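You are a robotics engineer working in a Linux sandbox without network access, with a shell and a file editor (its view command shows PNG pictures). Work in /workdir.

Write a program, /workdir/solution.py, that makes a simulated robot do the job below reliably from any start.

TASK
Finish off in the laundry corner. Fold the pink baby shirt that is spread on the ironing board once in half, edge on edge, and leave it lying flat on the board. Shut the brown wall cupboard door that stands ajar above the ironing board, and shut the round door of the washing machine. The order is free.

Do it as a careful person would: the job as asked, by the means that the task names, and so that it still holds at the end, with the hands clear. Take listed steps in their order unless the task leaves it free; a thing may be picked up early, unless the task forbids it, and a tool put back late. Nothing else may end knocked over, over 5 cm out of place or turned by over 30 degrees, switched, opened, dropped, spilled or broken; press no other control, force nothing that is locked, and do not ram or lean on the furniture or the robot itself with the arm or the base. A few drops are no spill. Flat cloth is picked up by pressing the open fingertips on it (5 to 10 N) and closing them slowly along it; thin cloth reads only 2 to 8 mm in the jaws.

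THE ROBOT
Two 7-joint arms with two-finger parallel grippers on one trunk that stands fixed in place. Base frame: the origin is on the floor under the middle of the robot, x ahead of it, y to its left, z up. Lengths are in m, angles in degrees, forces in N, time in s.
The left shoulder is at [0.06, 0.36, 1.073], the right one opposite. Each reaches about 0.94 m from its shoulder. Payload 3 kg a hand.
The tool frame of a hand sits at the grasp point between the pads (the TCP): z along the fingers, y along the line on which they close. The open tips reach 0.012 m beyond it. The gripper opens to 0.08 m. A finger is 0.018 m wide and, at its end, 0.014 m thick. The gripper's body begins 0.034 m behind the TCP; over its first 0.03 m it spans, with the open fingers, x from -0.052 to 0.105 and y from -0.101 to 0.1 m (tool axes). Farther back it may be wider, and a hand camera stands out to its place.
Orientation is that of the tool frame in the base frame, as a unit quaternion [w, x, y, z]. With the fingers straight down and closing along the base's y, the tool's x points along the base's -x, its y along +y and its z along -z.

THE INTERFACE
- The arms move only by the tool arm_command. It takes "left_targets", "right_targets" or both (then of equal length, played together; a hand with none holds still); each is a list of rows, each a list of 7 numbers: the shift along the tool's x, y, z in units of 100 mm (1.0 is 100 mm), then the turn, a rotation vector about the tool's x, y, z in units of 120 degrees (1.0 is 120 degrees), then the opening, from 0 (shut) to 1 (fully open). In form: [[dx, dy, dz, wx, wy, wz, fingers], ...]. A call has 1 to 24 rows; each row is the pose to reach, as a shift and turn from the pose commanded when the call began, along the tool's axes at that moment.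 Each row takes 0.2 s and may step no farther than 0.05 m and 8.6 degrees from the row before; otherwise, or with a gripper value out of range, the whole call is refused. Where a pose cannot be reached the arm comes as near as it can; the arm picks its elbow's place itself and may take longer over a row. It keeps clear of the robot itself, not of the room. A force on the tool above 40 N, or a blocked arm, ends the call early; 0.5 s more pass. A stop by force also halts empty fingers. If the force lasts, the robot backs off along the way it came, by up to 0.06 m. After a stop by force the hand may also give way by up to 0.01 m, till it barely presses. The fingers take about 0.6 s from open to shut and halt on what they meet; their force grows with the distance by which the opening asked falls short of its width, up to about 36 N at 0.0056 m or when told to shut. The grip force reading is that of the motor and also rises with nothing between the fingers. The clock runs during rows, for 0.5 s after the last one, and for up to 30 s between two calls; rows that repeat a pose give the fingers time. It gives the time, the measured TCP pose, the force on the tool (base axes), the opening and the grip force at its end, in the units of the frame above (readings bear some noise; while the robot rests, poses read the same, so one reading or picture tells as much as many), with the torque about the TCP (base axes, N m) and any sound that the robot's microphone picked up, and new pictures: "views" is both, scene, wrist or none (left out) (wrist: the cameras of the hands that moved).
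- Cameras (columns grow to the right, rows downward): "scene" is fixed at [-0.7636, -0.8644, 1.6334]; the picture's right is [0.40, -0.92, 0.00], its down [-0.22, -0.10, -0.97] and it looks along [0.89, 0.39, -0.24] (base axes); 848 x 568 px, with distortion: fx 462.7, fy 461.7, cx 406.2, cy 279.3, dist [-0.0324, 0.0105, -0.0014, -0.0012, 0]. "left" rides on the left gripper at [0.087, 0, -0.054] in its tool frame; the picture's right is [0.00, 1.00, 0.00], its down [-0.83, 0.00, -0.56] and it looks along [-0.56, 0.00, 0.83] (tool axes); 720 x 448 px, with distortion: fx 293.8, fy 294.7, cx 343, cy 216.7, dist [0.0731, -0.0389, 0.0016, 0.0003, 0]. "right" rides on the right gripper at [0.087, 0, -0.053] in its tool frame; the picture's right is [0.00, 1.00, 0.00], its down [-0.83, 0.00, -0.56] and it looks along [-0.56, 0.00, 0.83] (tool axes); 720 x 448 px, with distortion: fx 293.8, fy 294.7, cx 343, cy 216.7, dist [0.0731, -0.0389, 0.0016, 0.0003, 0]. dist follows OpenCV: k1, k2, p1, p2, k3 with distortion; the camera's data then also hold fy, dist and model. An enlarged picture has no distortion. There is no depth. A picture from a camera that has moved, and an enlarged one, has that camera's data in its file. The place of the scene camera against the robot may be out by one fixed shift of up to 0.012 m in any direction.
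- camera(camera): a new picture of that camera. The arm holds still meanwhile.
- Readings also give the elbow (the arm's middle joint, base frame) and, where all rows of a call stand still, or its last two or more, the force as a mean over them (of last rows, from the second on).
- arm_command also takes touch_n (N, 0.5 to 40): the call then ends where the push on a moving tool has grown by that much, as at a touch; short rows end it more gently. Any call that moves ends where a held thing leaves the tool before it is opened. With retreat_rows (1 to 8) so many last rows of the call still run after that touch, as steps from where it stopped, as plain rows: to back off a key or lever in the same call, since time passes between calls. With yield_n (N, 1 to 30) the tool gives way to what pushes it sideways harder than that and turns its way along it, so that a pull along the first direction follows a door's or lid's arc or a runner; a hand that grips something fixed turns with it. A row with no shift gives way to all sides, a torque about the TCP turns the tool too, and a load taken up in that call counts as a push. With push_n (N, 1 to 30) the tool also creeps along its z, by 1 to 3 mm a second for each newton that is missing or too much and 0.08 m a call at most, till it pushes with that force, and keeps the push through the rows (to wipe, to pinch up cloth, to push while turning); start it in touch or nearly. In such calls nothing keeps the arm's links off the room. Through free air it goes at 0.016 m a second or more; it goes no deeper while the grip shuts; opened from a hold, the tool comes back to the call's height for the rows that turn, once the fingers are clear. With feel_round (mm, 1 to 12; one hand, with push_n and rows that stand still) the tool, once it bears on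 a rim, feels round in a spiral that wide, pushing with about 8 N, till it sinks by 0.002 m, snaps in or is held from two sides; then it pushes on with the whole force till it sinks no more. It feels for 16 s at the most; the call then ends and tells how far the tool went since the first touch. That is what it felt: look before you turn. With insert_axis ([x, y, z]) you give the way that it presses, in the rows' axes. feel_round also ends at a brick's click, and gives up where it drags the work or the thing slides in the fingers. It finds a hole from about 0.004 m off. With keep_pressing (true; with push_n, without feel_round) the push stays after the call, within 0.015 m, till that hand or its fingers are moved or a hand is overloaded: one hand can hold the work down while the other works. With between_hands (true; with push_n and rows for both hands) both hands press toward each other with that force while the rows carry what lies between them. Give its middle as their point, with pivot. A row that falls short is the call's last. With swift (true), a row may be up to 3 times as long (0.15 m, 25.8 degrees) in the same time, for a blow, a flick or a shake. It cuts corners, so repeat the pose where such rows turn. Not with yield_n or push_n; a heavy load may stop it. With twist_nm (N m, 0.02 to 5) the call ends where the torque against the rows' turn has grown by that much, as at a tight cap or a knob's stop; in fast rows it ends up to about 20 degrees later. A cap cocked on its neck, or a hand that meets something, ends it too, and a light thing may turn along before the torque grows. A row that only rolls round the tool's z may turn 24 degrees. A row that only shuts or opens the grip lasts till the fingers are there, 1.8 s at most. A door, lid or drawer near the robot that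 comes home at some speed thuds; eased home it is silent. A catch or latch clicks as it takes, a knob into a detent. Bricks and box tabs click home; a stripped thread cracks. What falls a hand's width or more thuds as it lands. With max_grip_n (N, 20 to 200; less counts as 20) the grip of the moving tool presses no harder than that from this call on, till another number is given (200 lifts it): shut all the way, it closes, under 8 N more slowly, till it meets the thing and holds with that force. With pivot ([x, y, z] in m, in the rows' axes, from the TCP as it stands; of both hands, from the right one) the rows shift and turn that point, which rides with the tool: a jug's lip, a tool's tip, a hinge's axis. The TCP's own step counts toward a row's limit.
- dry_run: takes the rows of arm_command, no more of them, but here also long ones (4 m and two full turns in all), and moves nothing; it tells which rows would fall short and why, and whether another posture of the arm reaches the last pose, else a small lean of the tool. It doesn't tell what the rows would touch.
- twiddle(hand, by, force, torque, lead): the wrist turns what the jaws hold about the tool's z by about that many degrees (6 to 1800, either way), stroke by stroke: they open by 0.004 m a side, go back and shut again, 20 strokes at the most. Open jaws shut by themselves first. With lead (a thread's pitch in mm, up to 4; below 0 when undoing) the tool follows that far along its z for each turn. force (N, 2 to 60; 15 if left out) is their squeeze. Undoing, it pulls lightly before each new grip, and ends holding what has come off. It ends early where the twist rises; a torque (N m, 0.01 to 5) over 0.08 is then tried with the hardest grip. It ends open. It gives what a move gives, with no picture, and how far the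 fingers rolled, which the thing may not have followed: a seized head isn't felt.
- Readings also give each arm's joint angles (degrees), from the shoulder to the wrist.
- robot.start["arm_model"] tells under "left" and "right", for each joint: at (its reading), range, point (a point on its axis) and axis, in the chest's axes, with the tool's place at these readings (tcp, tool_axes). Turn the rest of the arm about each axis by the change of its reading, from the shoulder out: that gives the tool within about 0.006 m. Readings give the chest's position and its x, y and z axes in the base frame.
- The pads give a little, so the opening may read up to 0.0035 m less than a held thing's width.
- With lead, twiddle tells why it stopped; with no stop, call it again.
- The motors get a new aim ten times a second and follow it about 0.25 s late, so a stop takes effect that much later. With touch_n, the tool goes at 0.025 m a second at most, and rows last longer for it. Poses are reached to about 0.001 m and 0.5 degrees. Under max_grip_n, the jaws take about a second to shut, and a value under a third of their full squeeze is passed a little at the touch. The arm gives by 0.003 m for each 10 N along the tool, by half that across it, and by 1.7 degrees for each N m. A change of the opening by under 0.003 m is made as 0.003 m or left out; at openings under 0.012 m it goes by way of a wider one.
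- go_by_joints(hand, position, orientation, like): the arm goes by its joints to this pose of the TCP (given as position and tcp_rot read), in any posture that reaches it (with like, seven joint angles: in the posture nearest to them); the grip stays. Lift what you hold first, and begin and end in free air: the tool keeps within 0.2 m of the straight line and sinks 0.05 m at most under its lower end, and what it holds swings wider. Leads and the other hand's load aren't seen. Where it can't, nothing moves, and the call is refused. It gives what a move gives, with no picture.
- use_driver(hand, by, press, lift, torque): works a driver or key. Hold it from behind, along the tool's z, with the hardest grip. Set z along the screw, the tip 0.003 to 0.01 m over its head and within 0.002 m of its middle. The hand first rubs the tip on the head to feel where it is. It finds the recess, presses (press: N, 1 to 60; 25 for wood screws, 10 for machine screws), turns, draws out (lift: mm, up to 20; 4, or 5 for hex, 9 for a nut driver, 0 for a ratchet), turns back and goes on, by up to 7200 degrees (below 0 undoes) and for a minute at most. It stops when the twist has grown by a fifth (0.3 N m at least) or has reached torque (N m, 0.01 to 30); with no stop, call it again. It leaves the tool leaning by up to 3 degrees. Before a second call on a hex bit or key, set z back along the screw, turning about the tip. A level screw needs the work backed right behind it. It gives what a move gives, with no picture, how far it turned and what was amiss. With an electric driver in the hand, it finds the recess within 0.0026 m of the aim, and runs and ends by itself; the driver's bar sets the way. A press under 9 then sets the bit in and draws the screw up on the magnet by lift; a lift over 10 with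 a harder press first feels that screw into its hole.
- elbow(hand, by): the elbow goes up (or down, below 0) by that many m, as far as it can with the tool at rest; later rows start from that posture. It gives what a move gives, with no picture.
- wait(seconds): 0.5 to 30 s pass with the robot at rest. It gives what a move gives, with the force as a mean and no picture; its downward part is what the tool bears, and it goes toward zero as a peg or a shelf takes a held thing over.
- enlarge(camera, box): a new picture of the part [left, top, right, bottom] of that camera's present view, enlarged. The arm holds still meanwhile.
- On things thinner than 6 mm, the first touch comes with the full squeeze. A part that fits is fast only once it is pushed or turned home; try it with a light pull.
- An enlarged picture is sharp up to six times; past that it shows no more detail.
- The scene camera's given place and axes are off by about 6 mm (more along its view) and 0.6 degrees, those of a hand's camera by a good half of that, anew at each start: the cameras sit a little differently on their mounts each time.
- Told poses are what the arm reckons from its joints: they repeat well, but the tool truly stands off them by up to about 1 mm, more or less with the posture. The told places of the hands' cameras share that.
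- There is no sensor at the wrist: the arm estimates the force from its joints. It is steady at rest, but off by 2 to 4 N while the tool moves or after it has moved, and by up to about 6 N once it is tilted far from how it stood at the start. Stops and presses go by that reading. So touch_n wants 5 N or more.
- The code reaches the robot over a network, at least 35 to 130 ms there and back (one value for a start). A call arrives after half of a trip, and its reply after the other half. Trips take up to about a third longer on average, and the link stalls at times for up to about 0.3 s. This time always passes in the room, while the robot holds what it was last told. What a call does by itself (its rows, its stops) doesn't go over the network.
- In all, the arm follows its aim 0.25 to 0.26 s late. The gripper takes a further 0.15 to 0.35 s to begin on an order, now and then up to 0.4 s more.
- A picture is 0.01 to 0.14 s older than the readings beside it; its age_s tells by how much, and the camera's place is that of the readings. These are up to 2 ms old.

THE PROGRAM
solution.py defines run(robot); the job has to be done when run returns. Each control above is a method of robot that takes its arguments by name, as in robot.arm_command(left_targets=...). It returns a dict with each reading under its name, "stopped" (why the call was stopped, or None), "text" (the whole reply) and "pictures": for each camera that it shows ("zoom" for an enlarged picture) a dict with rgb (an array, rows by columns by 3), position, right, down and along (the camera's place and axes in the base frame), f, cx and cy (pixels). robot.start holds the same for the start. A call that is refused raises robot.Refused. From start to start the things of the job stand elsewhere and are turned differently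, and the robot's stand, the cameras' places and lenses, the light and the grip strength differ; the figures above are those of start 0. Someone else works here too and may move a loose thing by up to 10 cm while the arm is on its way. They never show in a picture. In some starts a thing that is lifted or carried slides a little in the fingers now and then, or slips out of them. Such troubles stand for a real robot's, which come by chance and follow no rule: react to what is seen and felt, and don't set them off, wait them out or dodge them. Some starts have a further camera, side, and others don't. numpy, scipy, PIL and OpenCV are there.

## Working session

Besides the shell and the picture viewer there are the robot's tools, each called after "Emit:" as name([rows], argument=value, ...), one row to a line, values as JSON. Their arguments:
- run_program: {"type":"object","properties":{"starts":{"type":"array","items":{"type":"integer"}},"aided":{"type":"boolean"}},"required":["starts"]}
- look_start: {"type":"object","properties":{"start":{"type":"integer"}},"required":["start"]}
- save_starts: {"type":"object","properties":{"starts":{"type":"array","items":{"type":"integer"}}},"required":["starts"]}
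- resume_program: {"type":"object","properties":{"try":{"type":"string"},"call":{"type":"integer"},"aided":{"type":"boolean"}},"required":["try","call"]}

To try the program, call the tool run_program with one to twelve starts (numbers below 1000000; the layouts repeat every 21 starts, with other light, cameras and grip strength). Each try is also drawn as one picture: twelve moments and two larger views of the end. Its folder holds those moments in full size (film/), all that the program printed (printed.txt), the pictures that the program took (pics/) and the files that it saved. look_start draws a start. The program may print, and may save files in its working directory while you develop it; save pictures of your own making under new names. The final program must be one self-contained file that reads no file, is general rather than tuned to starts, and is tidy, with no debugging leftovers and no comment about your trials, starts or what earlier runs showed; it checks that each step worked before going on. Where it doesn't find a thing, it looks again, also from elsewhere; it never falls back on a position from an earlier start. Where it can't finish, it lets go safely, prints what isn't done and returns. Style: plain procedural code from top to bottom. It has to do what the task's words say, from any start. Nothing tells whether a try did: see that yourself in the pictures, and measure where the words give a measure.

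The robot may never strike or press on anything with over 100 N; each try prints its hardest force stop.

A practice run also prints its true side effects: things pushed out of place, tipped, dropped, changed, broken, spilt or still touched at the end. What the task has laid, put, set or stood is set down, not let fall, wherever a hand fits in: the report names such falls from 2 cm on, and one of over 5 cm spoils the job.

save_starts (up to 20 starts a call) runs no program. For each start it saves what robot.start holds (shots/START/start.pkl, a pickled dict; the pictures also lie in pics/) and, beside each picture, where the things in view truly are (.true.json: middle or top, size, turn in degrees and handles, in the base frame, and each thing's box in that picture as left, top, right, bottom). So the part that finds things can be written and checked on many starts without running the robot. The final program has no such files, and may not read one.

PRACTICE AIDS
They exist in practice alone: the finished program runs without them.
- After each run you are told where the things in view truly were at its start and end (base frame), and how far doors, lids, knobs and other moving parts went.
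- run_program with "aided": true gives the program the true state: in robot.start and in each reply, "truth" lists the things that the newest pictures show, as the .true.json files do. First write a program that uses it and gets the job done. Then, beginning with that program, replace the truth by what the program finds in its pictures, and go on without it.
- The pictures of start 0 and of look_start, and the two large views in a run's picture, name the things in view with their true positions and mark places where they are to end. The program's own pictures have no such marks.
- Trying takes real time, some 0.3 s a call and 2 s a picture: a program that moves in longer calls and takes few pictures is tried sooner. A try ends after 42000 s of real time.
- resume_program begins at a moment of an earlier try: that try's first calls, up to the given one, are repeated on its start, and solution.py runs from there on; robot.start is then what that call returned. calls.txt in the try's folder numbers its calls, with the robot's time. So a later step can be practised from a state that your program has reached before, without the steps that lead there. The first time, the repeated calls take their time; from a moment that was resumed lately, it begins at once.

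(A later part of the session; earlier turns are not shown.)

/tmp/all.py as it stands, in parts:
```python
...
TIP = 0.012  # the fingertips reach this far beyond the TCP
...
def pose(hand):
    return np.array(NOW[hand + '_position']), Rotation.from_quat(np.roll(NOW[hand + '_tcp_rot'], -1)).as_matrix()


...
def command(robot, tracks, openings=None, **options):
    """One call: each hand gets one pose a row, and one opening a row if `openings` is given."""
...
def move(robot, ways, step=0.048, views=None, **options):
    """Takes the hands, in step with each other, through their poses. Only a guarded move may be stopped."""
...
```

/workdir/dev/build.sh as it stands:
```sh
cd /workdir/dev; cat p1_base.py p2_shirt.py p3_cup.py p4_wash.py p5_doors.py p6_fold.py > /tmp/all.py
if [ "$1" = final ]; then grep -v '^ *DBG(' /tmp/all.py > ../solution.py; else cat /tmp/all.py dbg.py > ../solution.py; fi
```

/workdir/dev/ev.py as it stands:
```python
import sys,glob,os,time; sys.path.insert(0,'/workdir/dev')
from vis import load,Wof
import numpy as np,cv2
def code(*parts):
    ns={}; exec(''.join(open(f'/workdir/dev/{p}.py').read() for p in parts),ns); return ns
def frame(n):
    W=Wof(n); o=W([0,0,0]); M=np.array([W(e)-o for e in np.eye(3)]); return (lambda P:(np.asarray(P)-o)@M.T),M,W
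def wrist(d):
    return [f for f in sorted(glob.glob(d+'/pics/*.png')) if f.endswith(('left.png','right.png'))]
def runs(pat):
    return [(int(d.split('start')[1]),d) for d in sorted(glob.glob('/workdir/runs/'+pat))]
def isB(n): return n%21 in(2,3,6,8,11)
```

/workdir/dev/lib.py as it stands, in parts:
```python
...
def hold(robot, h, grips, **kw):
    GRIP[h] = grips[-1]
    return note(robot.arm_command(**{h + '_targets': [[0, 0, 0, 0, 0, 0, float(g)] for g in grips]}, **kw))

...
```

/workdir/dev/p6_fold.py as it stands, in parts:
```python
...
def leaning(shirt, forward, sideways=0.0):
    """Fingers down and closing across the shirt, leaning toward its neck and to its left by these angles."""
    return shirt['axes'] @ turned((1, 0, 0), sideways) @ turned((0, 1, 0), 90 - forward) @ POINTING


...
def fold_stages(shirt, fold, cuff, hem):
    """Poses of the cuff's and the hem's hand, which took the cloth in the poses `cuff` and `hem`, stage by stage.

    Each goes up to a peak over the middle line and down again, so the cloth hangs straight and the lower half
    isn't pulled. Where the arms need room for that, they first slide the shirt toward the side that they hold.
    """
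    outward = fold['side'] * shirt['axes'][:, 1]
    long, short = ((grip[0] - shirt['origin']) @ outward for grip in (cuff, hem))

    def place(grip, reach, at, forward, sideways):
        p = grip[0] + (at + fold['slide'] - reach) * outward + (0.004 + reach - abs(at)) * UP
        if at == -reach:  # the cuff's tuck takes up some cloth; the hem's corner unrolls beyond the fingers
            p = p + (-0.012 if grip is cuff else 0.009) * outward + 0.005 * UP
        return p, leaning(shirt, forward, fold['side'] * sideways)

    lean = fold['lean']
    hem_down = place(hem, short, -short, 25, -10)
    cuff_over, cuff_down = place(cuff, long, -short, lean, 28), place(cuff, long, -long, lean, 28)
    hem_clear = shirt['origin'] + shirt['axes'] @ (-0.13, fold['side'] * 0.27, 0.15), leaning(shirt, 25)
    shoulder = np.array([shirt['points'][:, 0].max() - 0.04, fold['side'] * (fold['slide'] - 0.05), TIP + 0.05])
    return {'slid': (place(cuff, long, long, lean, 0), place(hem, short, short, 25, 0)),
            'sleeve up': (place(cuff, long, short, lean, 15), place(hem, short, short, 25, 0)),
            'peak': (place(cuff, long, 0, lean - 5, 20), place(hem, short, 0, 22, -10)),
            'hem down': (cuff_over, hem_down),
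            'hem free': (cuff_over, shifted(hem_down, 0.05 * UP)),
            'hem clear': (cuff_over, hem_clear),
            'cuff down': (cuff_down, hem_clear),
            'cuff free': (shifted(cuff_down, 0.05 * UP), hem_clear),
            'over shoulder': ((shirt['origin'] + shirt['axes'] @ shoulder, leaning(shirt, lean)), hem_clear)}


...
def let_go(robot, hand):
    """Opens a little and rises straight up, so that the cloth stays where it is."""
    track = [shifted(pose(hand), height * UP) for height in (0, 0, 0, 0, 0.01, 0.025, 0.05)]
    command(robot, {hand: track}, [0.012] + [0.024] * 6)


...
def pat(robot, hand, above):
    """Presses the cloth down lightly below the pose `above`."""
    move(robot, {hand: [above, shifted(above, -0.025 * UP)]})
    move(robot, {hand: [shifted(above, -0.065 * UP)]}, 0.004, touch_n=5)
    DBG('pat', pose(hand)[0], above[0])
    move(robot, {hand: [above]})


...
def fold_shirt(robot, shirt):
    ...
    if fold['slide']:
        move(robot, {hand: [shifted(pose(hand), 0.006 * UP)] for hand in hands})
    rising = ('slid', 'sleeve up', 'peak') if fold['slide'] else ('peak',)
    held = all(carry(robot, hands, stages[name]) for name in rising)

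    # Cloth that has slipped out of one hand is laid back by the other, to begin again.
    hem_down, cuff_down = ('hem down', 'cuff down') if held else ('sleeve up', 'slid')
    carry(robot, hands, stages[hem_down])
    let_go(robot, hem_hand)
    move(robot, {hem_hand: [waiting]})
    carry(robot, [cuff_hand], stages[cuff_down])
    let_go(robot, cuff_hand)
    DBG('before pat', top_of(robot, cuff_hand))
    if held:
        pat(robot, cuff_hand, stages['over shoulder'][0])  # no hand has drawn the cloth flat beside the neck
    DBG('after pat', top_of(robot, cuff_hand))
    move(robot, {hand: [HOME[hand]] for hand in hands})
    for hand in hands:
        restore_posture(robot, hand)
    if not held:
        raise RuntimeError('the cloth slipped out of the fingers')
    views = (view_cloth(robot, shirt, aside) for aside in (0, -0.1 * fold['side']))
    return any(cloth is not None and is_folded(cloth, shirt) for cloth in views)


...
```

View /workdir/view/b.png

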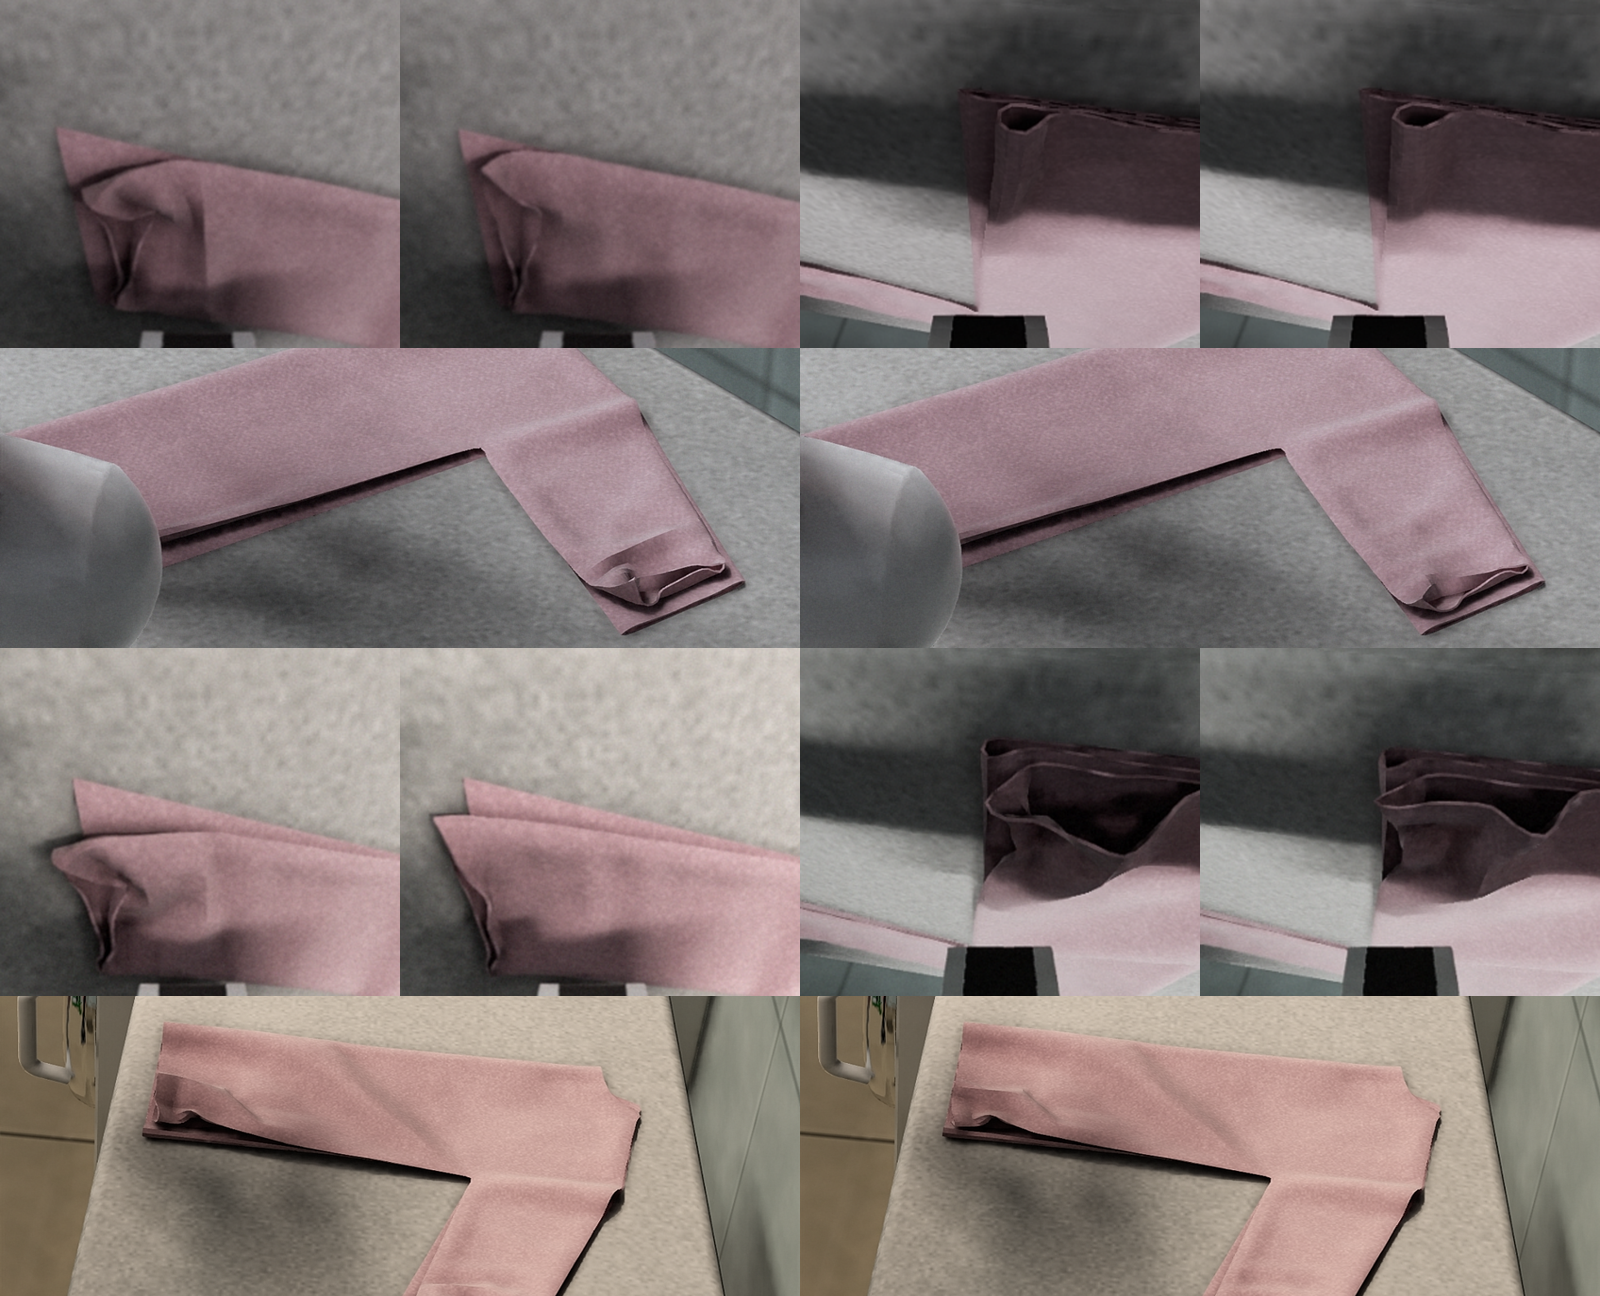

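```bash
cd /workdir; diff dev/p6_fold_019.py dev/p6_fold.py; cat dev/t3.py | tail -25; cp dev/p6_fold.py dev/p6_fold_020.py
```

```text
5c5
< DEPTH = 0.022  # the inner fingertip stands this far inside the edge
---
> DEPTH = {'cuff': 0.022, 'hem': 0.026}  # the inner fingertip stands this far inside the edge
34,35c34,36
< def pinch_pose(shirt, spot, forward):
<     """Pose of a hand whose shut tips stand on the cloth just inside `spot`; it leans forward by that angle."""
---
> def pinch_pose(shirt, fold, part):
>     """Pose of a hand whose shut tips stand on the cloth just inside the edge of the cuff or the hem."""
>     spot, forward = fold['spots'][part], fold['lean'] if part == 'cuff' else 25
38c39
<     return shirt['origin'] + shirt['axes'] @ (spot - (0, np.sign(spot[1]) * DEPTH, 0)) - lowest, r
---
>     return shirt['origin'] + shirt['axes'] @ (spot - (0, fold['side'] * DEPTH[part], 0)) - lowest, r
52,53c53,54
<         if at == -reach:  # the tuck between the fingers takes up some cloth
<             p = p - (0.012 if grip is cuff else 0.005) * outward + 0.005 * UP
---
>         if at == -reach:  # the cuff's tuck takes up some cloth; the hem's corner unrolls beyond the fingers
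>             p = p + (-0.012 if grip is cuff else 0.009) * outward + 0.005 * UP
77,79c78,79
<         fold = {'side': side, 'hands': hands, 'lean': lean, 'slide': slide}
<         spots = edge_spots(shirt, side)
<         cuff, hem = pinch_pose(shirt, spots['cuff'], lean), pinch_pose(shirt, spots['hem'], 25)
---
>         fold = {'side': side, 'hands': hands, 'lean': lean, 'slide': slide, 'spots': edge_spots(shirt, side)}
>         cuff, hem = pinch_pose(shirt, fold, 'cuff'), pinch_pose(shirt, fold, 'hem')
86c86
<         folds.append(dict(fold, spots=spots, first=pairs[0]))
---
>         folds.append(dict(fold, first=pairs[0]))
89c89
<     best = np.argmax([min(gap, 0.012) - 0.1 * fold['slide'] - 0.0003 * fold['lean'] for gap, fold in zip(room, folds)])
---
>     best = np.argmax([min(gap, 0.028) - 0.1 * fold['slide'] - 0.0003 * fold['lean'] for gap, fold in zip(room, folds)])
112c112
< def pinch(robot, hand, shirt, spot, forward):
---
> def pinch(robot, hand, shirt, fold, part):
114c114
<     outward = np.sign(spot[1]) * shirt['axes'][:, 1]
---
>     spot, outward = fold['spots'][part], fold['side'] * shirt['axes'][:, 1]
117c117
<         above = shifted(pinch_pose(shirt, spot, forward), GAP / 2 * outward + HOVER * UP)
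---
>         above = shifted(pinch_pose(shirt, fold, part), GAP / 2 * outward + HOVER * UP)
122c122
<         down = shifted(pinch_pose(shirt, spot, forward), (GAP / 2 - deeper) * outward)
---
>         down = shifted(pinch_pose(shirt, fold, part), (GAP / 2 - deeper) * outward)
191,192c191,192
<     cuff = pinch(robot, cuff_hand, shirt, fold['spots']['cuff'], fold['lean'])
<     stages = fold_stages(shirt, fold, cuff, pinch_pose(shirt, fold['spots']['hem'], 25))
---
>     cuff = pinch(robot, cuff_hand, shirt, fold, 'cuff')
>     stages = fold_stages(shirt, fold, cuff, pinch_pose(shirt, fold, 'hem'))
196c196
<         stages = fold_stages(shirt, fold, cuff, pinch(robot, hem_hand, shirt, fold['spots']['hem'], 25))
---
>         stages = fold_stages(shirt, fold, cuff, pinch(robot, hem_hand, shirt, fold, 'hem'))
# planner test with true geometry in place of perception: t3.py start[,dy,turn] ...
import sys,time; sys.path.insert(0,'/workdir/dev')
from fake import *
from ev import frame,cv2
half=[(.52,.13),(.73,.13),(.678,.275),(.751,.283),(.82,.13),(.84,.045),(.825,0)]
poly=np.array(half+[(x,-y) for x,y in half[-2::-1]]); im=np.zeros((300,500),np.uint8); cv2.fillPoly(im,[np.round((poly+(0,.3))/.002).astype(np.int32)],1)
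yy,xx=np.nonzero(im); base=np.c_[xx*.002-.68,yy*.002-.3,0*xx]
for arg in sys.argv[1:]:
    n,dy,turn=(list(map(float,arg.split(',')))+[0,0])[:3]; n=int(n)
    ns={}; exec(open('/workdir/solution.py').read(),ns); f=Fake(n,ns); B,M,W=frame(n); Q=M.T; st={'c':0,'h':0,'f':0}
    cl=(base@ns['turned']((0,0,1),turn).T+(.68,.2+dy,.882))@M+W([0,0,0])
    ns['find_cloth']=lambda p: cl if p else None
    def cup(p,a):
        st['c']+=1; return dict(origin=W([.646,.471,1.512]),axes=Q,angle=25. if st['c']==1 else 0,side=-1,width=.39) if p else None
    def drum(p,hint=None):
        if hint is None and n%21 in(2,3,6,8,11) and abs(p[0]['position'][1])<.5: return None
        return dict(centre=W([.427,1.038,.443]),heading=np.arctan2(Q[1,0],Q[0,0]),radius=.169,values=1)
    def hatch(p,dr):
        st['h']+=1; return dict(origin=W([.381,1.277,.443]),axes=Q,angle=30. if st['h']==1 else 0,side=-1,reach=.239,radius=.172)
    ns.update(find_cupboard=cup,find_drum=drum,find_hatch=hatch,outline_shift=lambda p,s,spot:np.zeros(3),is_folded=lambda *a:True)
    f.r['text']='click'; t=time.time(); ns['run'](f)
    print('==',arg,'sim',round(f.t,1),'cpu',round(time.time()-t,1),'arm gap',round(f.worst,3),[l.split()[2:4] for l in ns['LOG'] if 'push ' in l])
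    print('   ',[l for l in ns['LOG'] if 'folds' in l][-1][:400])
```

```bash
cd /workdir; python3 - <<'E'
p='dev/p6_fold.py'; s=open(p).read()
def rep(a,b):
    global s
    assert s.count(a)==1,a
    s=s.replace(a,b)
rep("(-0.012 if grip is cuff else 0.009)","(-0.012 if grip is cuff else 0.005)")
rep("""    lean = fold['lean']
    hem_down = place(""","""    def over(x, y, forward, sideways):
        spot = x, fold['side'] * (fold['slide'] - abs(y) + 0.018), TIP + 0.05
        return shirt['origin'] + shirt['axes'] @ spot, leaning(shirt, forward, fold['side'] * sideways)

    lean = fold['lean']
    hem_down = place(""")
rep("""    shoulder = np.array([shirt['points'][:, 0].max() - 0.04, fold['side'] * (fold['slide'] - 0.05), TIP + 0.05])
""","")
rep("""            'hem clear': (cuff_over, hem_clear),
""","""            'over hem': (cuff_over, over(*fold['spots']['hem'][:2], 25, -10)),
            'hem clear': (cuff_over, hem_clear),
""")
rep("""            'over shoulder': ((shirt['origin'] + shirt['axes'] @ shoulder, leaning(shirt, lean)), hem_clear)}""",
"""            'over shoulder': (over(shirt['points'][:, 0].max() - 0.04, 0.068, lean, 0), hem_clear),
            'over cuff': (over(*fold['spots']['cuff'][:2], lean, 10), hem_clear)}""")
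rep("""    isn't pulled. Where the arms need room for that, they first slide the shirt toward the side that they hold.
""","""    isn't pulled. Where the arms need room for that, they first slide the shirt toward the side that they hold.
    The stages named 'over' are those from which the folded cloth is patted flat.
""")
rep('''    """Presses the cloth down lightly below the pose `above`."""
''','''    """Shuts the fingers, which are clear of the cloth, and presses it down lightly below the pose `above`."""
    command(robot, {hand: [pose(hand)]}, [0])
''')
rep("""    let_go(robot, hem_hand)
    move(robot, {hem_hand: [waiting]})
""","""    let_go(robot, hem_hand)
    if held:
        pat(robot, hem_hand, stages['over hem'][1])
    move(robot, {hem_hand: [waiting]})
""")
rep("""        pat(robot, cuff_hand, stages['over shoulder'][0])  # no hand has drawn the cloth flat beside the neck
""","""        pat(robot, cuff_hand, stages['over shoulder'][0])
        pat(robot, cuff_hand, stages['over cuff'][0])
""")
open(p,'w').write(s)
E
cases="0 3 0,0.05 0,-0.05 3,0.05 3,-0.05 0,0.1 0,-0.1 3,0.1 3,-0.1 0,0,8 0,0,-8 3,0,8 3,0,-8"
sh dev/build.sh; cd /tmp/chk; python3 /workdir/dev/t3.py $cases 2>&1 | cut -c1-230 > /tmp/new.txt
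cd /workdir; cp dev/p6_fold.py /tmp/p6_new.py; cp dev/p6_fold_020.py dev/p6_fold.py; sh dev/build.sh; cp /tmp/p6_new.py dev/p6_fold.py; cd /tmp/chk; python3 /workdir/dev/t3.py $cases 2>&1 | cut -c1-230 > /tmp/old.txt
cd /workdir; sh dev/build.sh; echo OLD; cat /tmp/old.txt; echo NEW; cat /tmp/new.txt
```

```text
OLD
joints left [8.7, -8.3, -8.2, 118.4, -1.3, 70.0, 1.0]
joints left [11.4, -8.4, -10.8, 118.3, -1.7, 70.0, 1.3]
joints left [11.0, -8.4, -10.4, 118.3, -1.6, 70.0, 1.2]
joints left [-11.2, -8.4, 10.6, 118.4, 1.6, 70.0, -1.3]
== 0 sim 154.3 cpu 12.2 arm gap 0.033 [['right', '0.034'], ['left', '0.0585']]
    [102] folds [(1, 'right', 0, 0.06, -0.013), (1, 'right', 0, 0.1, 0.016), (1, 'right', 0, 0.14, 0.032), (1, 'right', 0, 0.17, 0.032), (1, 'right', 0, 0.21, -0.004)] best 0.14 0 0.03216
joints left [18.9, -31.3, -15.9, 138.4, -8.5, 72.1, 7.8]
joints left [12.1, -30.6, -10.3, 138.5, -5.4, 71.7, 5.0]
joints left [19.5, -31.4, -16.5, 138.4, -8.8, 72.1, 8.1]
joints left [19.6, -31.5, -16.6, 138.4, -8.9, 72.2, 8.1]
joints left [-1.6, -30.0, 1.4, 138.6, 0.9, 71.4, -0.7]
joints right [-7.4, -8.3, 7.0, 118.4, 1.1, 69.9, -0.8]
== 3 sim 175.8 cpu 15.2 arm gap 0.076 [['left', '0.034'], ['left', '0.03074']]
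    [126] folds [(-1, 'left', 0, 0, 0.043)] best 0 0 0.04312
joints left [5.9, -8.3, -5.6, 118.4, -0.9, 70.0, 0.7]
joints left [11.4, -8.4, -10.8, 118.3, -1.7, 70.0, 1.3]
joints left [11.0, -8.4, -10.4, 118.3, -1.6, 70.0, 1.2]
joints right [-2.3, -52.5, 1.8, 152.8, 1.5, 79.8, -1.5]
joints left [-10.0, -8.4, 9.5, 118.4, 1.5, 70.0, -1.1]
== 0,0.05 sim 154.7 cpu 12.1 arm gap 0.038 [['right', '0.034'], ['left', '0.0585']]
    [101] folds [(1, 'right', 0, 0.06, 0.02), (1, 'right', 0, 0.1, 0.034), (1, 'right', 0, 0.14, 0.016), (1, 'right', 0, 0.17, -0.014)] best 0.1 0 0.03449
joints left [5.8, -8.3, -5.5, 118.4, -0.8, 70.0, 0.7]
joints left [5.8, -8.3, -5.5, 118.4, -0.8, 70.0, 0.7]
joints left [11.4, -8.4, -10.8, 118.3, -1.7, 70.0, 1.3]
joints left [11.0, -8.4, -10.4, 118.3, -1.6, 70.0, 1.2]
joints left [-11.4, -8.4, 10.8, 118.4, 1.7, 70.0, -1.3]
== 0,-0.05 sim 157.7 cpu 12.3 arm gap 0.03 [['right', '0.034'], ['left', '0.0585']]
    [105] folds [(1, 'right', 0, 0.1, -0.017), (1, 'right', 0, 0.14, 0.011), (1, 'right', 0, 0.17, 0.032), (1, 'right', 0, 0.21, 0.032), (1, 'right', 0, 0.25, 0.006)] best 0.17 0 0.03181
joints left [18.3, -31.3, -15.5, 138.4, -8.2, 72.1, 7.6]
joints left [11.7, -30.5, -9.9, 138.5, -5.2, 71.7, 4.8]
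joints left [19.5, -31.4, -16.5, 138.4, -8.8, 72.1, 8.1]
joints left [19.6, -31.5, -16.6, 138.4, -8.9, 72.2, 8.1]
joints left [0.1, -30.0, 0.0, 138.6, 0.1, 71.4, 0.0]
joints right [-8.6, -8.4, 8.1, 118.4, 1.3, 69.9, -1.0]
== 3,0.05 sim 175.4 cpu 15.8 arm gap 0.071 [['left', '0.034'], ['left', '0.03074']]
    [125] folds [(-1, 'left', 0, 0, 0.043)] best 0 0 0.04312
joints left [19.5, -31.4, -16.4, 138.4, -8.8, 72.1, 8.1]
joints left [12.7, -30.6, -10.7, 138.5, -5.6, 71.7, 5.2]
joints left [19.5, -31.4, -16.5, 138.4, -8.8, 72.1, 8.1]
joints left [19.6, -31.5, -16.6, 138.4, -8.9, 72.2, 8.1]
joints left [-1.7, -30.0, 1.5, 138.6, 0.9, 71.4, -0.7]
joints right [-5.6, -8.3, 5.3, 118.4, 0.8, 69.9, -0.6]
== 3,-0.05 sim 177.2 cpu 15.3 arm gap 0.064 [['left', '0.034'], ['left', '0.03074']]
    [126] folds [(-1, 'left', 10, 0, 0.044)] best 0 10 0.04358
joints left [7.4, -8.3, -7.0, 118.4, -1.1, 70.0, 0.8]
joints left [7.4, -8.3, -7.0, 118.4, -1.1, 70.0, 0.8]
joints left [11.4, -8.4, -10.8, 118.3, -1.7, 70.0, 1.3]
joints left [11.0, -8.4, -10.4, 118.3, -1.6, 70.0, 1.2]
joints right [-3.6, -52.5, 2.8, 152.8, 2.2, 79.8, -2.4]
joints left [-8.4, -8.3, 8.0, 118.4, 1.2, 70.0, -1.0]
== 0,0.1 sim 157.5 cpu 11.9 arm gap 0.044 [['right', '0.034'], ['left', '0.0585']]
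    [105] folds [(1, 'right', 0, 0, 0.008), (1, 'right', 0, 0.06, 0.038), (1, 'right', 0, 0.1, 0.006)] best 0.06 0 0.03842
joints left [7.7, -8.3, -7.3, 118.4, -1.1, 70.0, 0.9]
joints left [11.4, -8.4, -10.8, 118.3, -1.7, 70.0, 1.3]
joints left [11.0, -8.4, -10.4, 118.3, -1.6, 70.0, 1.2]
joints left [-11.4, -8.4, 10.8, 118.4, 1.7, 70.0, -1.3]
== 0,-0.1 sim 156.7 cpu 12.7 arm gap 0.018 [['right', '0.034'], ['left', '0.0585']]
    [104] folds [(1, 'right', 0, 0.17, -0.002), (1, 'right', 0, 0.21, 0.014), (1, 'right', 0, 0.25, 0.014)] best 0.21 0 0.01388
joints left [17.8, -31.2, -15.0, 138.5, -8.0, 72.0, 7.4]
joints left [11.4, -30.5, -9.6, 138.5, -5.0, 71.7, 4.6]
joints left [19.5, -31.4, -16.5, 138.4, -8.8, 72.1, 8.1]
joints left [19.6, -31.5, -16.6, 138.4, -8.9, 72.2, 8.1]
Trouble: the arms find no way to fold the shirt
Trouble: the arms find no way to fold the shirt
Trouble: the arms find no way to fold the shirt
Not done: folding the shirt
== 3,0.1 sim 134.5 cpu 19.0 arm gap 0.366 [['left', '0.034'], ['left', '0.03074']]
    [135] folds [] best 0 0 -0.02493
joints left [20.3, -31.6, -17.1, 138.4, -9.2, 72.2, 8.4]
joints left [10.9, -30.5, -9.2, 138.5, -4.8, 71.7, 4.5]
joints left [19.5, -31.4, -16.5, 138.4, -8.8, 72.1, 8.1]
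joints left [19.6, -31.5, -16.6, 138.4, -8.9, 72.2, 8.1]
joints right [-7.3, -8.3, 6.9, 118.4, 1.1, 69.9, -0.8]
joints left [-0.4, -30.0, 0.4, 138.6, 0.3, 71.4, -0.2]
== 3,-0.1 sim 178.0 cpu 15.5 arm gap 0.028 [['left', '0.034'], ['left', '0.03074']]
    [126] folds [(-1, 'left', 20, 0, 0.021)] best 0 20 0.02132
joints left [9.1, -8.4, -8.6, 118.3, -1.3, 70.0, 1.0]
joints left [9.1, -8.4, -8.6, 118.3, -1.3, 70.0, 1.0]
joints left [11.4, -8.4, -10.8, 118.3, -1.7, 70.0, 1.3]
joints left [9.5, -8.4, -9.0, 118.3, -1.4, 70.0, 1.1]
joints left [-12.1, -8.4, 11.5, 118.4, 1.8, 70.0, -1.4]
== 0,0,8 sim 157.5 cpu 12.4 arm gap 0.029 [['right', '0.034'], ['left', '0.03595']]
    [105] folds [(1, 'right', 0, 0.1, 0.002), (1, 'right', 0, 0.14, 0.03), (1, 'right', 0, 0.17, 0.03), (1, 'right', 0, 0.21, -0.005)] best 0.14 0 0.02967
joints left [9.0, -8.4, -8.6, 118.3, -1.3, 70.0, 1.0]
joints left [9.0, -8.4, -8.6, 118.3, -1.3, 70.0, 1.0]
joints left [11.4, -8.4, -10.8, 118.3, -1.7, 70.0, 1.3]
joints left [11.0, -8.4, -10.4, 118.3, -1.6, 70.0, 1.2]
joints left [-8.0, -8.3, 7.6, 118.4, 1.2, 70.0, -0.9]
joints right [-2.6, -52.5, 2.0, 152.8, 1.6, 79.8, -1.7]
== 0,0,-8 sim 160.5 cpu 12.1 arm gap 0.029 [['right', '0.034'], ['left', '0.0585']]
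    [106] folds [(1, 'right', 0, 0.06, -0.001), (1, 'right', 0, 0.1, 0.03), (1, 'right', 0, 0.14, 0.039), (1, 'right', 0, 0.17, 0.039), (1, 'right', 0, 0.21, 0.008)] best 0.1 0 0.02982
joints left [20.3, -31.6, -17.1, 138.4, -9.2, 72.2, 8.4]
joints left [11.5, -30.5, -9.7, 138.5, -5.1, 71.7, 4.7]
joints left [19.5, -31.4, -16.5, 138.4, -8.8, 72.1, 8.1]
joints left [19.6, -31.5, -16.6, 138.4, -8.9, 72.2, 8.1]
joints left [-0.3, -30.0, 0.3, 138.6, 0.3, 71.4, -0.1]
joints right [-10.6, -8.4, 10.0, 118.4, 1.6, 69.9, -1.2]
== 3,0,8 sim 175.8 cpu 15.4 arm gap 0.064 [['left', '0.034'], ['left', '0.0255']]
    [125] folds [(-1, 'left', 10, 0, 0.044)] best 0 10 0.04358
joints left [17.0, -31.1, -14.4, 138.5, -7.6, 72.0, 7.0]
joints left [10.7, -30.4, -9.0, 138.5, -4.7, 71.6, 4.4]
joints left [19.5, -31.4, -16.5, 138.4, -8.8, 72.1, 8.1]
joints left [19.6, -31.5, -16.6, 138.4, -8.9, 72.2, 8.1]
Trouble: the arms find no way to fold the shirt
Trouble: the arms find no way to fold the shirt
Trouble: the arms find no way to fold the shirt
Not done: folding the shirt
== 3,0,-8 sim 135.5 cpu 18.0 arm gap 0.335 [['left', '0.034'], ['left', '0.03074']]
    [136] folds [] best 0 0 -0.06714
NEW
joints left [8.7, -8.3, -8.2, 118.4, -1.3, 70.0, 1.0]
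joints left [11.4, -8.4, -10.8, 118.3, -1.7, 70.0, 1.3]
joints left [11.0, -8.4, -10.4, 118.3, -1.6, 70.0, 1.2]
joints right [-8.2, -52.8, 6.2, 152.7, 5.0, 80.1, -5.4]
joints left [-10.6, -8.4, 10.0, 118.4, 1.5, 70.0, -1.2]
== 0 sim 167.6 cpu 12.5 arm gap 0.033 [['right', '0.034'], ['left', '0.0585']]
    [102] folds [(1, 'right', 0, 0.1, 0.001), (1, 'right', 0, 0.14, 0.032), (1, 'right', 0, 0.17, 0.032), (1, 'right', 0, 0.21, -0.004)] best 0.14 0 0.03216
joints left [18.9, -31.3, -15.9, 138.4, -8.5, 72.1, 7.8]
joints left [12.1, -30.6, -10.3, 138.5, -5.4, 71.7, 5.0]
joints left [19.5, -31.4, -16.5, 138.4, -8.8, 72.1, 8.1]
joints left [19.6, -31.5, -16.6, 138.4, -8.9, 72.2, 8.1]
joints left [-11.1, -30.5, 9.5, 138.5, 5.2, 71.7, -4.5]
joints right [-6.2, -8.3, 5.9, 118.4, 0.9, 69.9, -0.7]
== 3 sim 186.7 cpu 15.7 arm gap 0.076 [['left', '0.034'], ['left', '0.03074']]
    [126] folds [(-1, 'left', 0, 0, 0.043)] best 0 0 0.04312
joints left [5.9, -8.3, -5.6, 118.4, -0.9, 70.0, 0.7]
joints left [11.4, -8.4, -10.8, 118.3, -1.7, 70.0, 1.3]
joints left [11.0, -8.4, -10.4, 118.3, -1.6, 70.0, 1.2]
joints right [-9.0, -52.9, 6.8, 152.7, 5.5, 80.1, -5.9]
joints left [-9.8, -8.4, 9.3, 118.4, 1.4, 70.0, -1.1]
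== 0,0.05 sim 165.8 cpu 12.1 arm gap 0.037 [['right', '0.034'], ['left', '0.0585']]
    [101] folds [(1, 'right', 0, 0.06, 0.006), (1, 'right', 0, 0.1, 0.034), (1, 'right', 0, 0.14, 0.016), (1, 'right', 0, 0.17, -0.014)] best 0.1 0 0.03449
joints left [5.8, -8.3, -5.5, 118.4, -0.8, 70.0, 0.7]
joints left [5.8, -8.3, -5.5, 118.4, -0.8, 70.0, 0.7]
joints left [11.4, -8.4, -10.8, 118.3, -1.7, 70.0, 1.3]
joints left [11.0, -8.4, -10.4, 118.3, -1.6, 70.0, 1.2]
joints right [-7.5, -52.8, 5.8, 152.7, 4.7, 80.0, -5.0]
joints left [-11.6, -8.4, 11.0, 118.4, 1.7, 70.0, -1.3]
== 0,-0.05 sim 171.2 cpu 12.7 arm gap 0.03 [['right', '0.034'], ['left', '0.0585']]
    [105] folds [(1, 'right', 0, 0.14, -0.003), (1, 'right', 0, 0.17, 0.02), (1, 'right', 0, 0.21, 0.032), (1, 'right', 0, 0.25, 0.006)] best 0.21 0 0.03181
joints left [18.3, -31.3, -15.5, 138.4, -8.2, 72.1, 7.6]
joints left [11.7, -30.5, -9.9, 138.5, -5.2, 71.7, 4.8]
joints left [19.5, -31.4, -16.5, 138.4, -8.8, 72.1, 8.1]
joints left [19.6, -31.5, -16.6, 138.4, -8.9, 72.2, 8.1]
joints left [-9.5, -30.4, 8.1, 138.5, 4.4, 71.6, -3.9]
joints right [-8.2, -8.3, 7.7, 118.4, 1.2, 69.9, -0.9]
== 3,0.05 sim 186.5 cpu 15.9 arm gap 0.069 [['left', '0.034'], ['left', '0.03074']]
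    [125] folds [(-1, 'left', 0, 0, 0.034)] best 0 0 0.03363
joints left [19.5, -31.4, -16.4, 138.4, -8.8, 72.1, 8.1]
joints left [12.7, -30.6, -10.7, 138.5, -5.6, 71.7, 5.2]
joints left [19.5, -31.4, -16.5, 138.4, -8.8, 72.1, 8.1]
joints left [19.6, -31.5, -16.6, 138.4, -8.9, 72.2, 8.1]
joints left [-14.4, -30.8, 12.3, 138.5, 6.7, 71.8, -5.9]
joints right [-5.9, -8.3, 5.6, 118.4, 0.9, 69.9, -0.7]
== 3,-0.05 sim 188.1 cpu 15.5 arm gap 0.064 [['left', '0.034'], ['left', '0.03074']]
    [126] folds [(-1, 'left', 10, 0, 0.044)] best 0 10 0.04358
joints left [7.4, -8.3, -7.0, 118.4, -1.1, 70.0, 0.8]
joints left [7.4, -8.3, -7.0, 118.4, -1.1, 70.0, 0.8]
joints left [11.4, -8.4, -10.8, 118.3, -1.7, 70.0, 1.3]
joints left [11.0, -8.4, -10.4, 118.3, -1.6, 70.0, 1.2]
joints right [-10.1, -53.0, 7.7, 152.7, 6.2, 80.2, -6.6]
joints left [-8.3, -8.3, 7.8, 118.4, 1.2, 70.0, -0.9]
== 0,0.1 sim 168.6 cpu 11.9 arm gap 0.041 [['right', '0.034'], ['left', '0.0585']]
    [105] folds [(1, 'right', 0, 0, -0.006), (1, 'right', 0, 0.06, 0.038), (1, 'right', 0, 0.1, 0.006)] best 0.06 0 0.03842
joints left [7.7, -8.3, -7.3, 118.4, -1.1, 70.0, 0.9]
joints left [11.4, -8.4, -10.8, 118.3, -1.7, 70.0, 1.3]
joints left [11.0, -8.4, -10.4, 118.3, -1.6, 70.0, 1.2]
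joints right [-6.3, -52.7, 4.8, 152.7, 3.9, 80.0, -4.2]
joints left [-10.9, -8.4, 10.3, 118.4, 1.6, 70.0, -1.2]
== 0,-0.1 sim 170.0 cpu 12.6 arm gap 0.015 [['right', '0.034'], ['left', '0.0585']]
    [104] folds [(1, 'right', 0, 0.17, -0.015), (1, 'right', 0, 0.21, 0.014), (1, 'right', 0, 0.25, 0.014)] best 0.21 0 0.01388
joints left [17.8, -31.2, -15.0, 138.5, -8.0, 72.0, 7.4]
joints left [11.4, -30.5, -9.6, 138.5, -5.0, 71.7, 4.6]
joints left [19.5, -31.4, -16.5, 138.4, -8.8, 72.1, 8.1]
joints left [19.6, -31.5, -16.6, 138.4, -8.9, 72.2, 8.1]
Trouble: the arms find no way to fold the shirt
Trouble: the arms find no way to fold the shirt
Trouble: the arms find no way to fold the shirt
Not done: folding the shirt
== 3,0.1 sim 134.5 cpu 18.4 arm gap 0.366 [['left', '0.034'], ['left', '0.03074']]
    [135] folds [] best 0 0 -0.03831
joints left [20.3, -31.6, -17.1, 138.4, -9.2, 72.2, 8.4]
joints left [10.9, -30.5, -9.2, 138.5, -4.8, 71.7, 4.5]
joints left [19.5, -31.4, -16.5, 138.4, -8.8, 72.1, 8.1]
joints left [19.6, -31.5, -16.6, 138.4, -8.9, 72.2, 8.1]
joints left [-18.4, -31.3, 15.7, 138.4, 8.6, 72.1, -7.6]
joints right [-6.7, -8.3, 6.4, 118.4, 1.0, 69.9, -0.8]
== 3,-0.1 sim 188.7 cpu 15.6 arm gap 0.028 [['left', '0.034'], ['left', '0.03074']]
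    [126] folds [(-1, 'left', 20, 0, 0.021)] best 0 20 0.02132
joints left [9.1, -8.4, -8.6, 118.3, -1.3, 70.0, 1.0]
joints left [9.1, -8.4, -8.6, 118.3, -1.3, 70.0, 1.0]
joints left [11.4, -8.4, -10.8, 118.3, -1.7, 70.0, 1.3]
joints left [9.5, -8.4, -9.0, 118.3, -1.4, 70.0, 1.1]
joints right [-8.0, -52.8, 6.1, 152.7, 4.9, 80.1, -5.3]
joints left [-11.7, -8.4, 11.1, 118.4, 1.7, 70.0, -1.3]
== 0,0,8 sim 170.8 cpu 12.6 arm gap 0.029 [['right', '0.034'], ['left', '0.03595']]
    [105] folds [(1, 'right', 0, 0.1, -0.011), (1, 'right', 0, 0.14, 0.017), (1, 'right', 0, 0.17, 0.03), (1, 'right', 0, 0.21, -0.005)] best 0.17 0 0.02967
joints left [9.0, -8.4, -8.6, 118.3, -1.3, 70.0, 1.0]
joints left [9.0, -8.4, -8.6, 118.3, -1.3, 70.0, 1.0]
joints left [11.4, -8.4, -10.8, 118.3, -1.7, 70.0, 1.3]
joints left [11.0, -8.4, -10.4, 118.3, -1.6, 70.0, 1.2]
joints right [-8.3, -52.8, 6.3, 152.7, 5.1, 80.1, -5.5]
joints left [-8.6, -8.3, 8.1, 118.4, 1.2, 70.0, -1.0]
== 0,0,-8 sim 172.0 cpu 12.3 arm gap 0.041 [['right', '0.034'], ['left', '0.0585']]
    [106] folds [(1, 'right', 0, 0.06, -0.016), (1, 'right', 0, 0.1, 0.015), (1, 'right', 0, 0.14, 0.039), (1, 'right', 0, 0.17, 0.039), (1, 'right', 0, 0.21, 0.008)] best 0.14 0 0.03857
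joints left [20.3, -31.6, -17.1, 138.4, -9.2, 72.2, 8.4]
joints left [11.5, -30.5, -9.7, 138.5, -5.1, 71.7, 4.7]
joints left [19.5, -31.4, -16.5, 138.4, -8.8, 72.1, 8.1]
joints left [19.6, -31.5, -16.6, 138.4, -8.9, 72.2, 8.1]
joints left [-12.7, -30.6, 10.9, 138.5, 5.9, 71.8, -5.2]
joints right [-9.6, -8.4, 9.1, 118.4, 1.4, 69.9, -1.1]
== 3,0,8 sim 186.5 cpu 13.7 arm gap 0.064 [['left', '0.034'], ['left', '0.0255']]
    [125] folds [(-1, 'left', 10, 0, 0.044)] best 0 10 0.04358
joints left [17.0, -31.1, -14.4, 138.5, -7.6, 72.0, 7.0]
joints left [10.7, -30.4, -9.0, 138.5, -4.7, 71.6, 4.4]
joints left [19.5, -31.4, -16.5, 138.4, -8.8, 72.1, 8.1]
joints left [19.6, -31.5, -16.6, 138.4, -8.9, 72.2, 8.1]
Trouble: the arms find no way to fold the shirt
Trouble: the arms find no way to fold the shirt
Trouble: the arms find no way to fold the shirt
Not done: folding the shirt
== 3,0,-8 sim 135.5 cpu 17.9 arm gap 0.335 [['left', '0.034'], ['left', '0.03074']]
    [136] folds [] best 0 0 -0.06454
```

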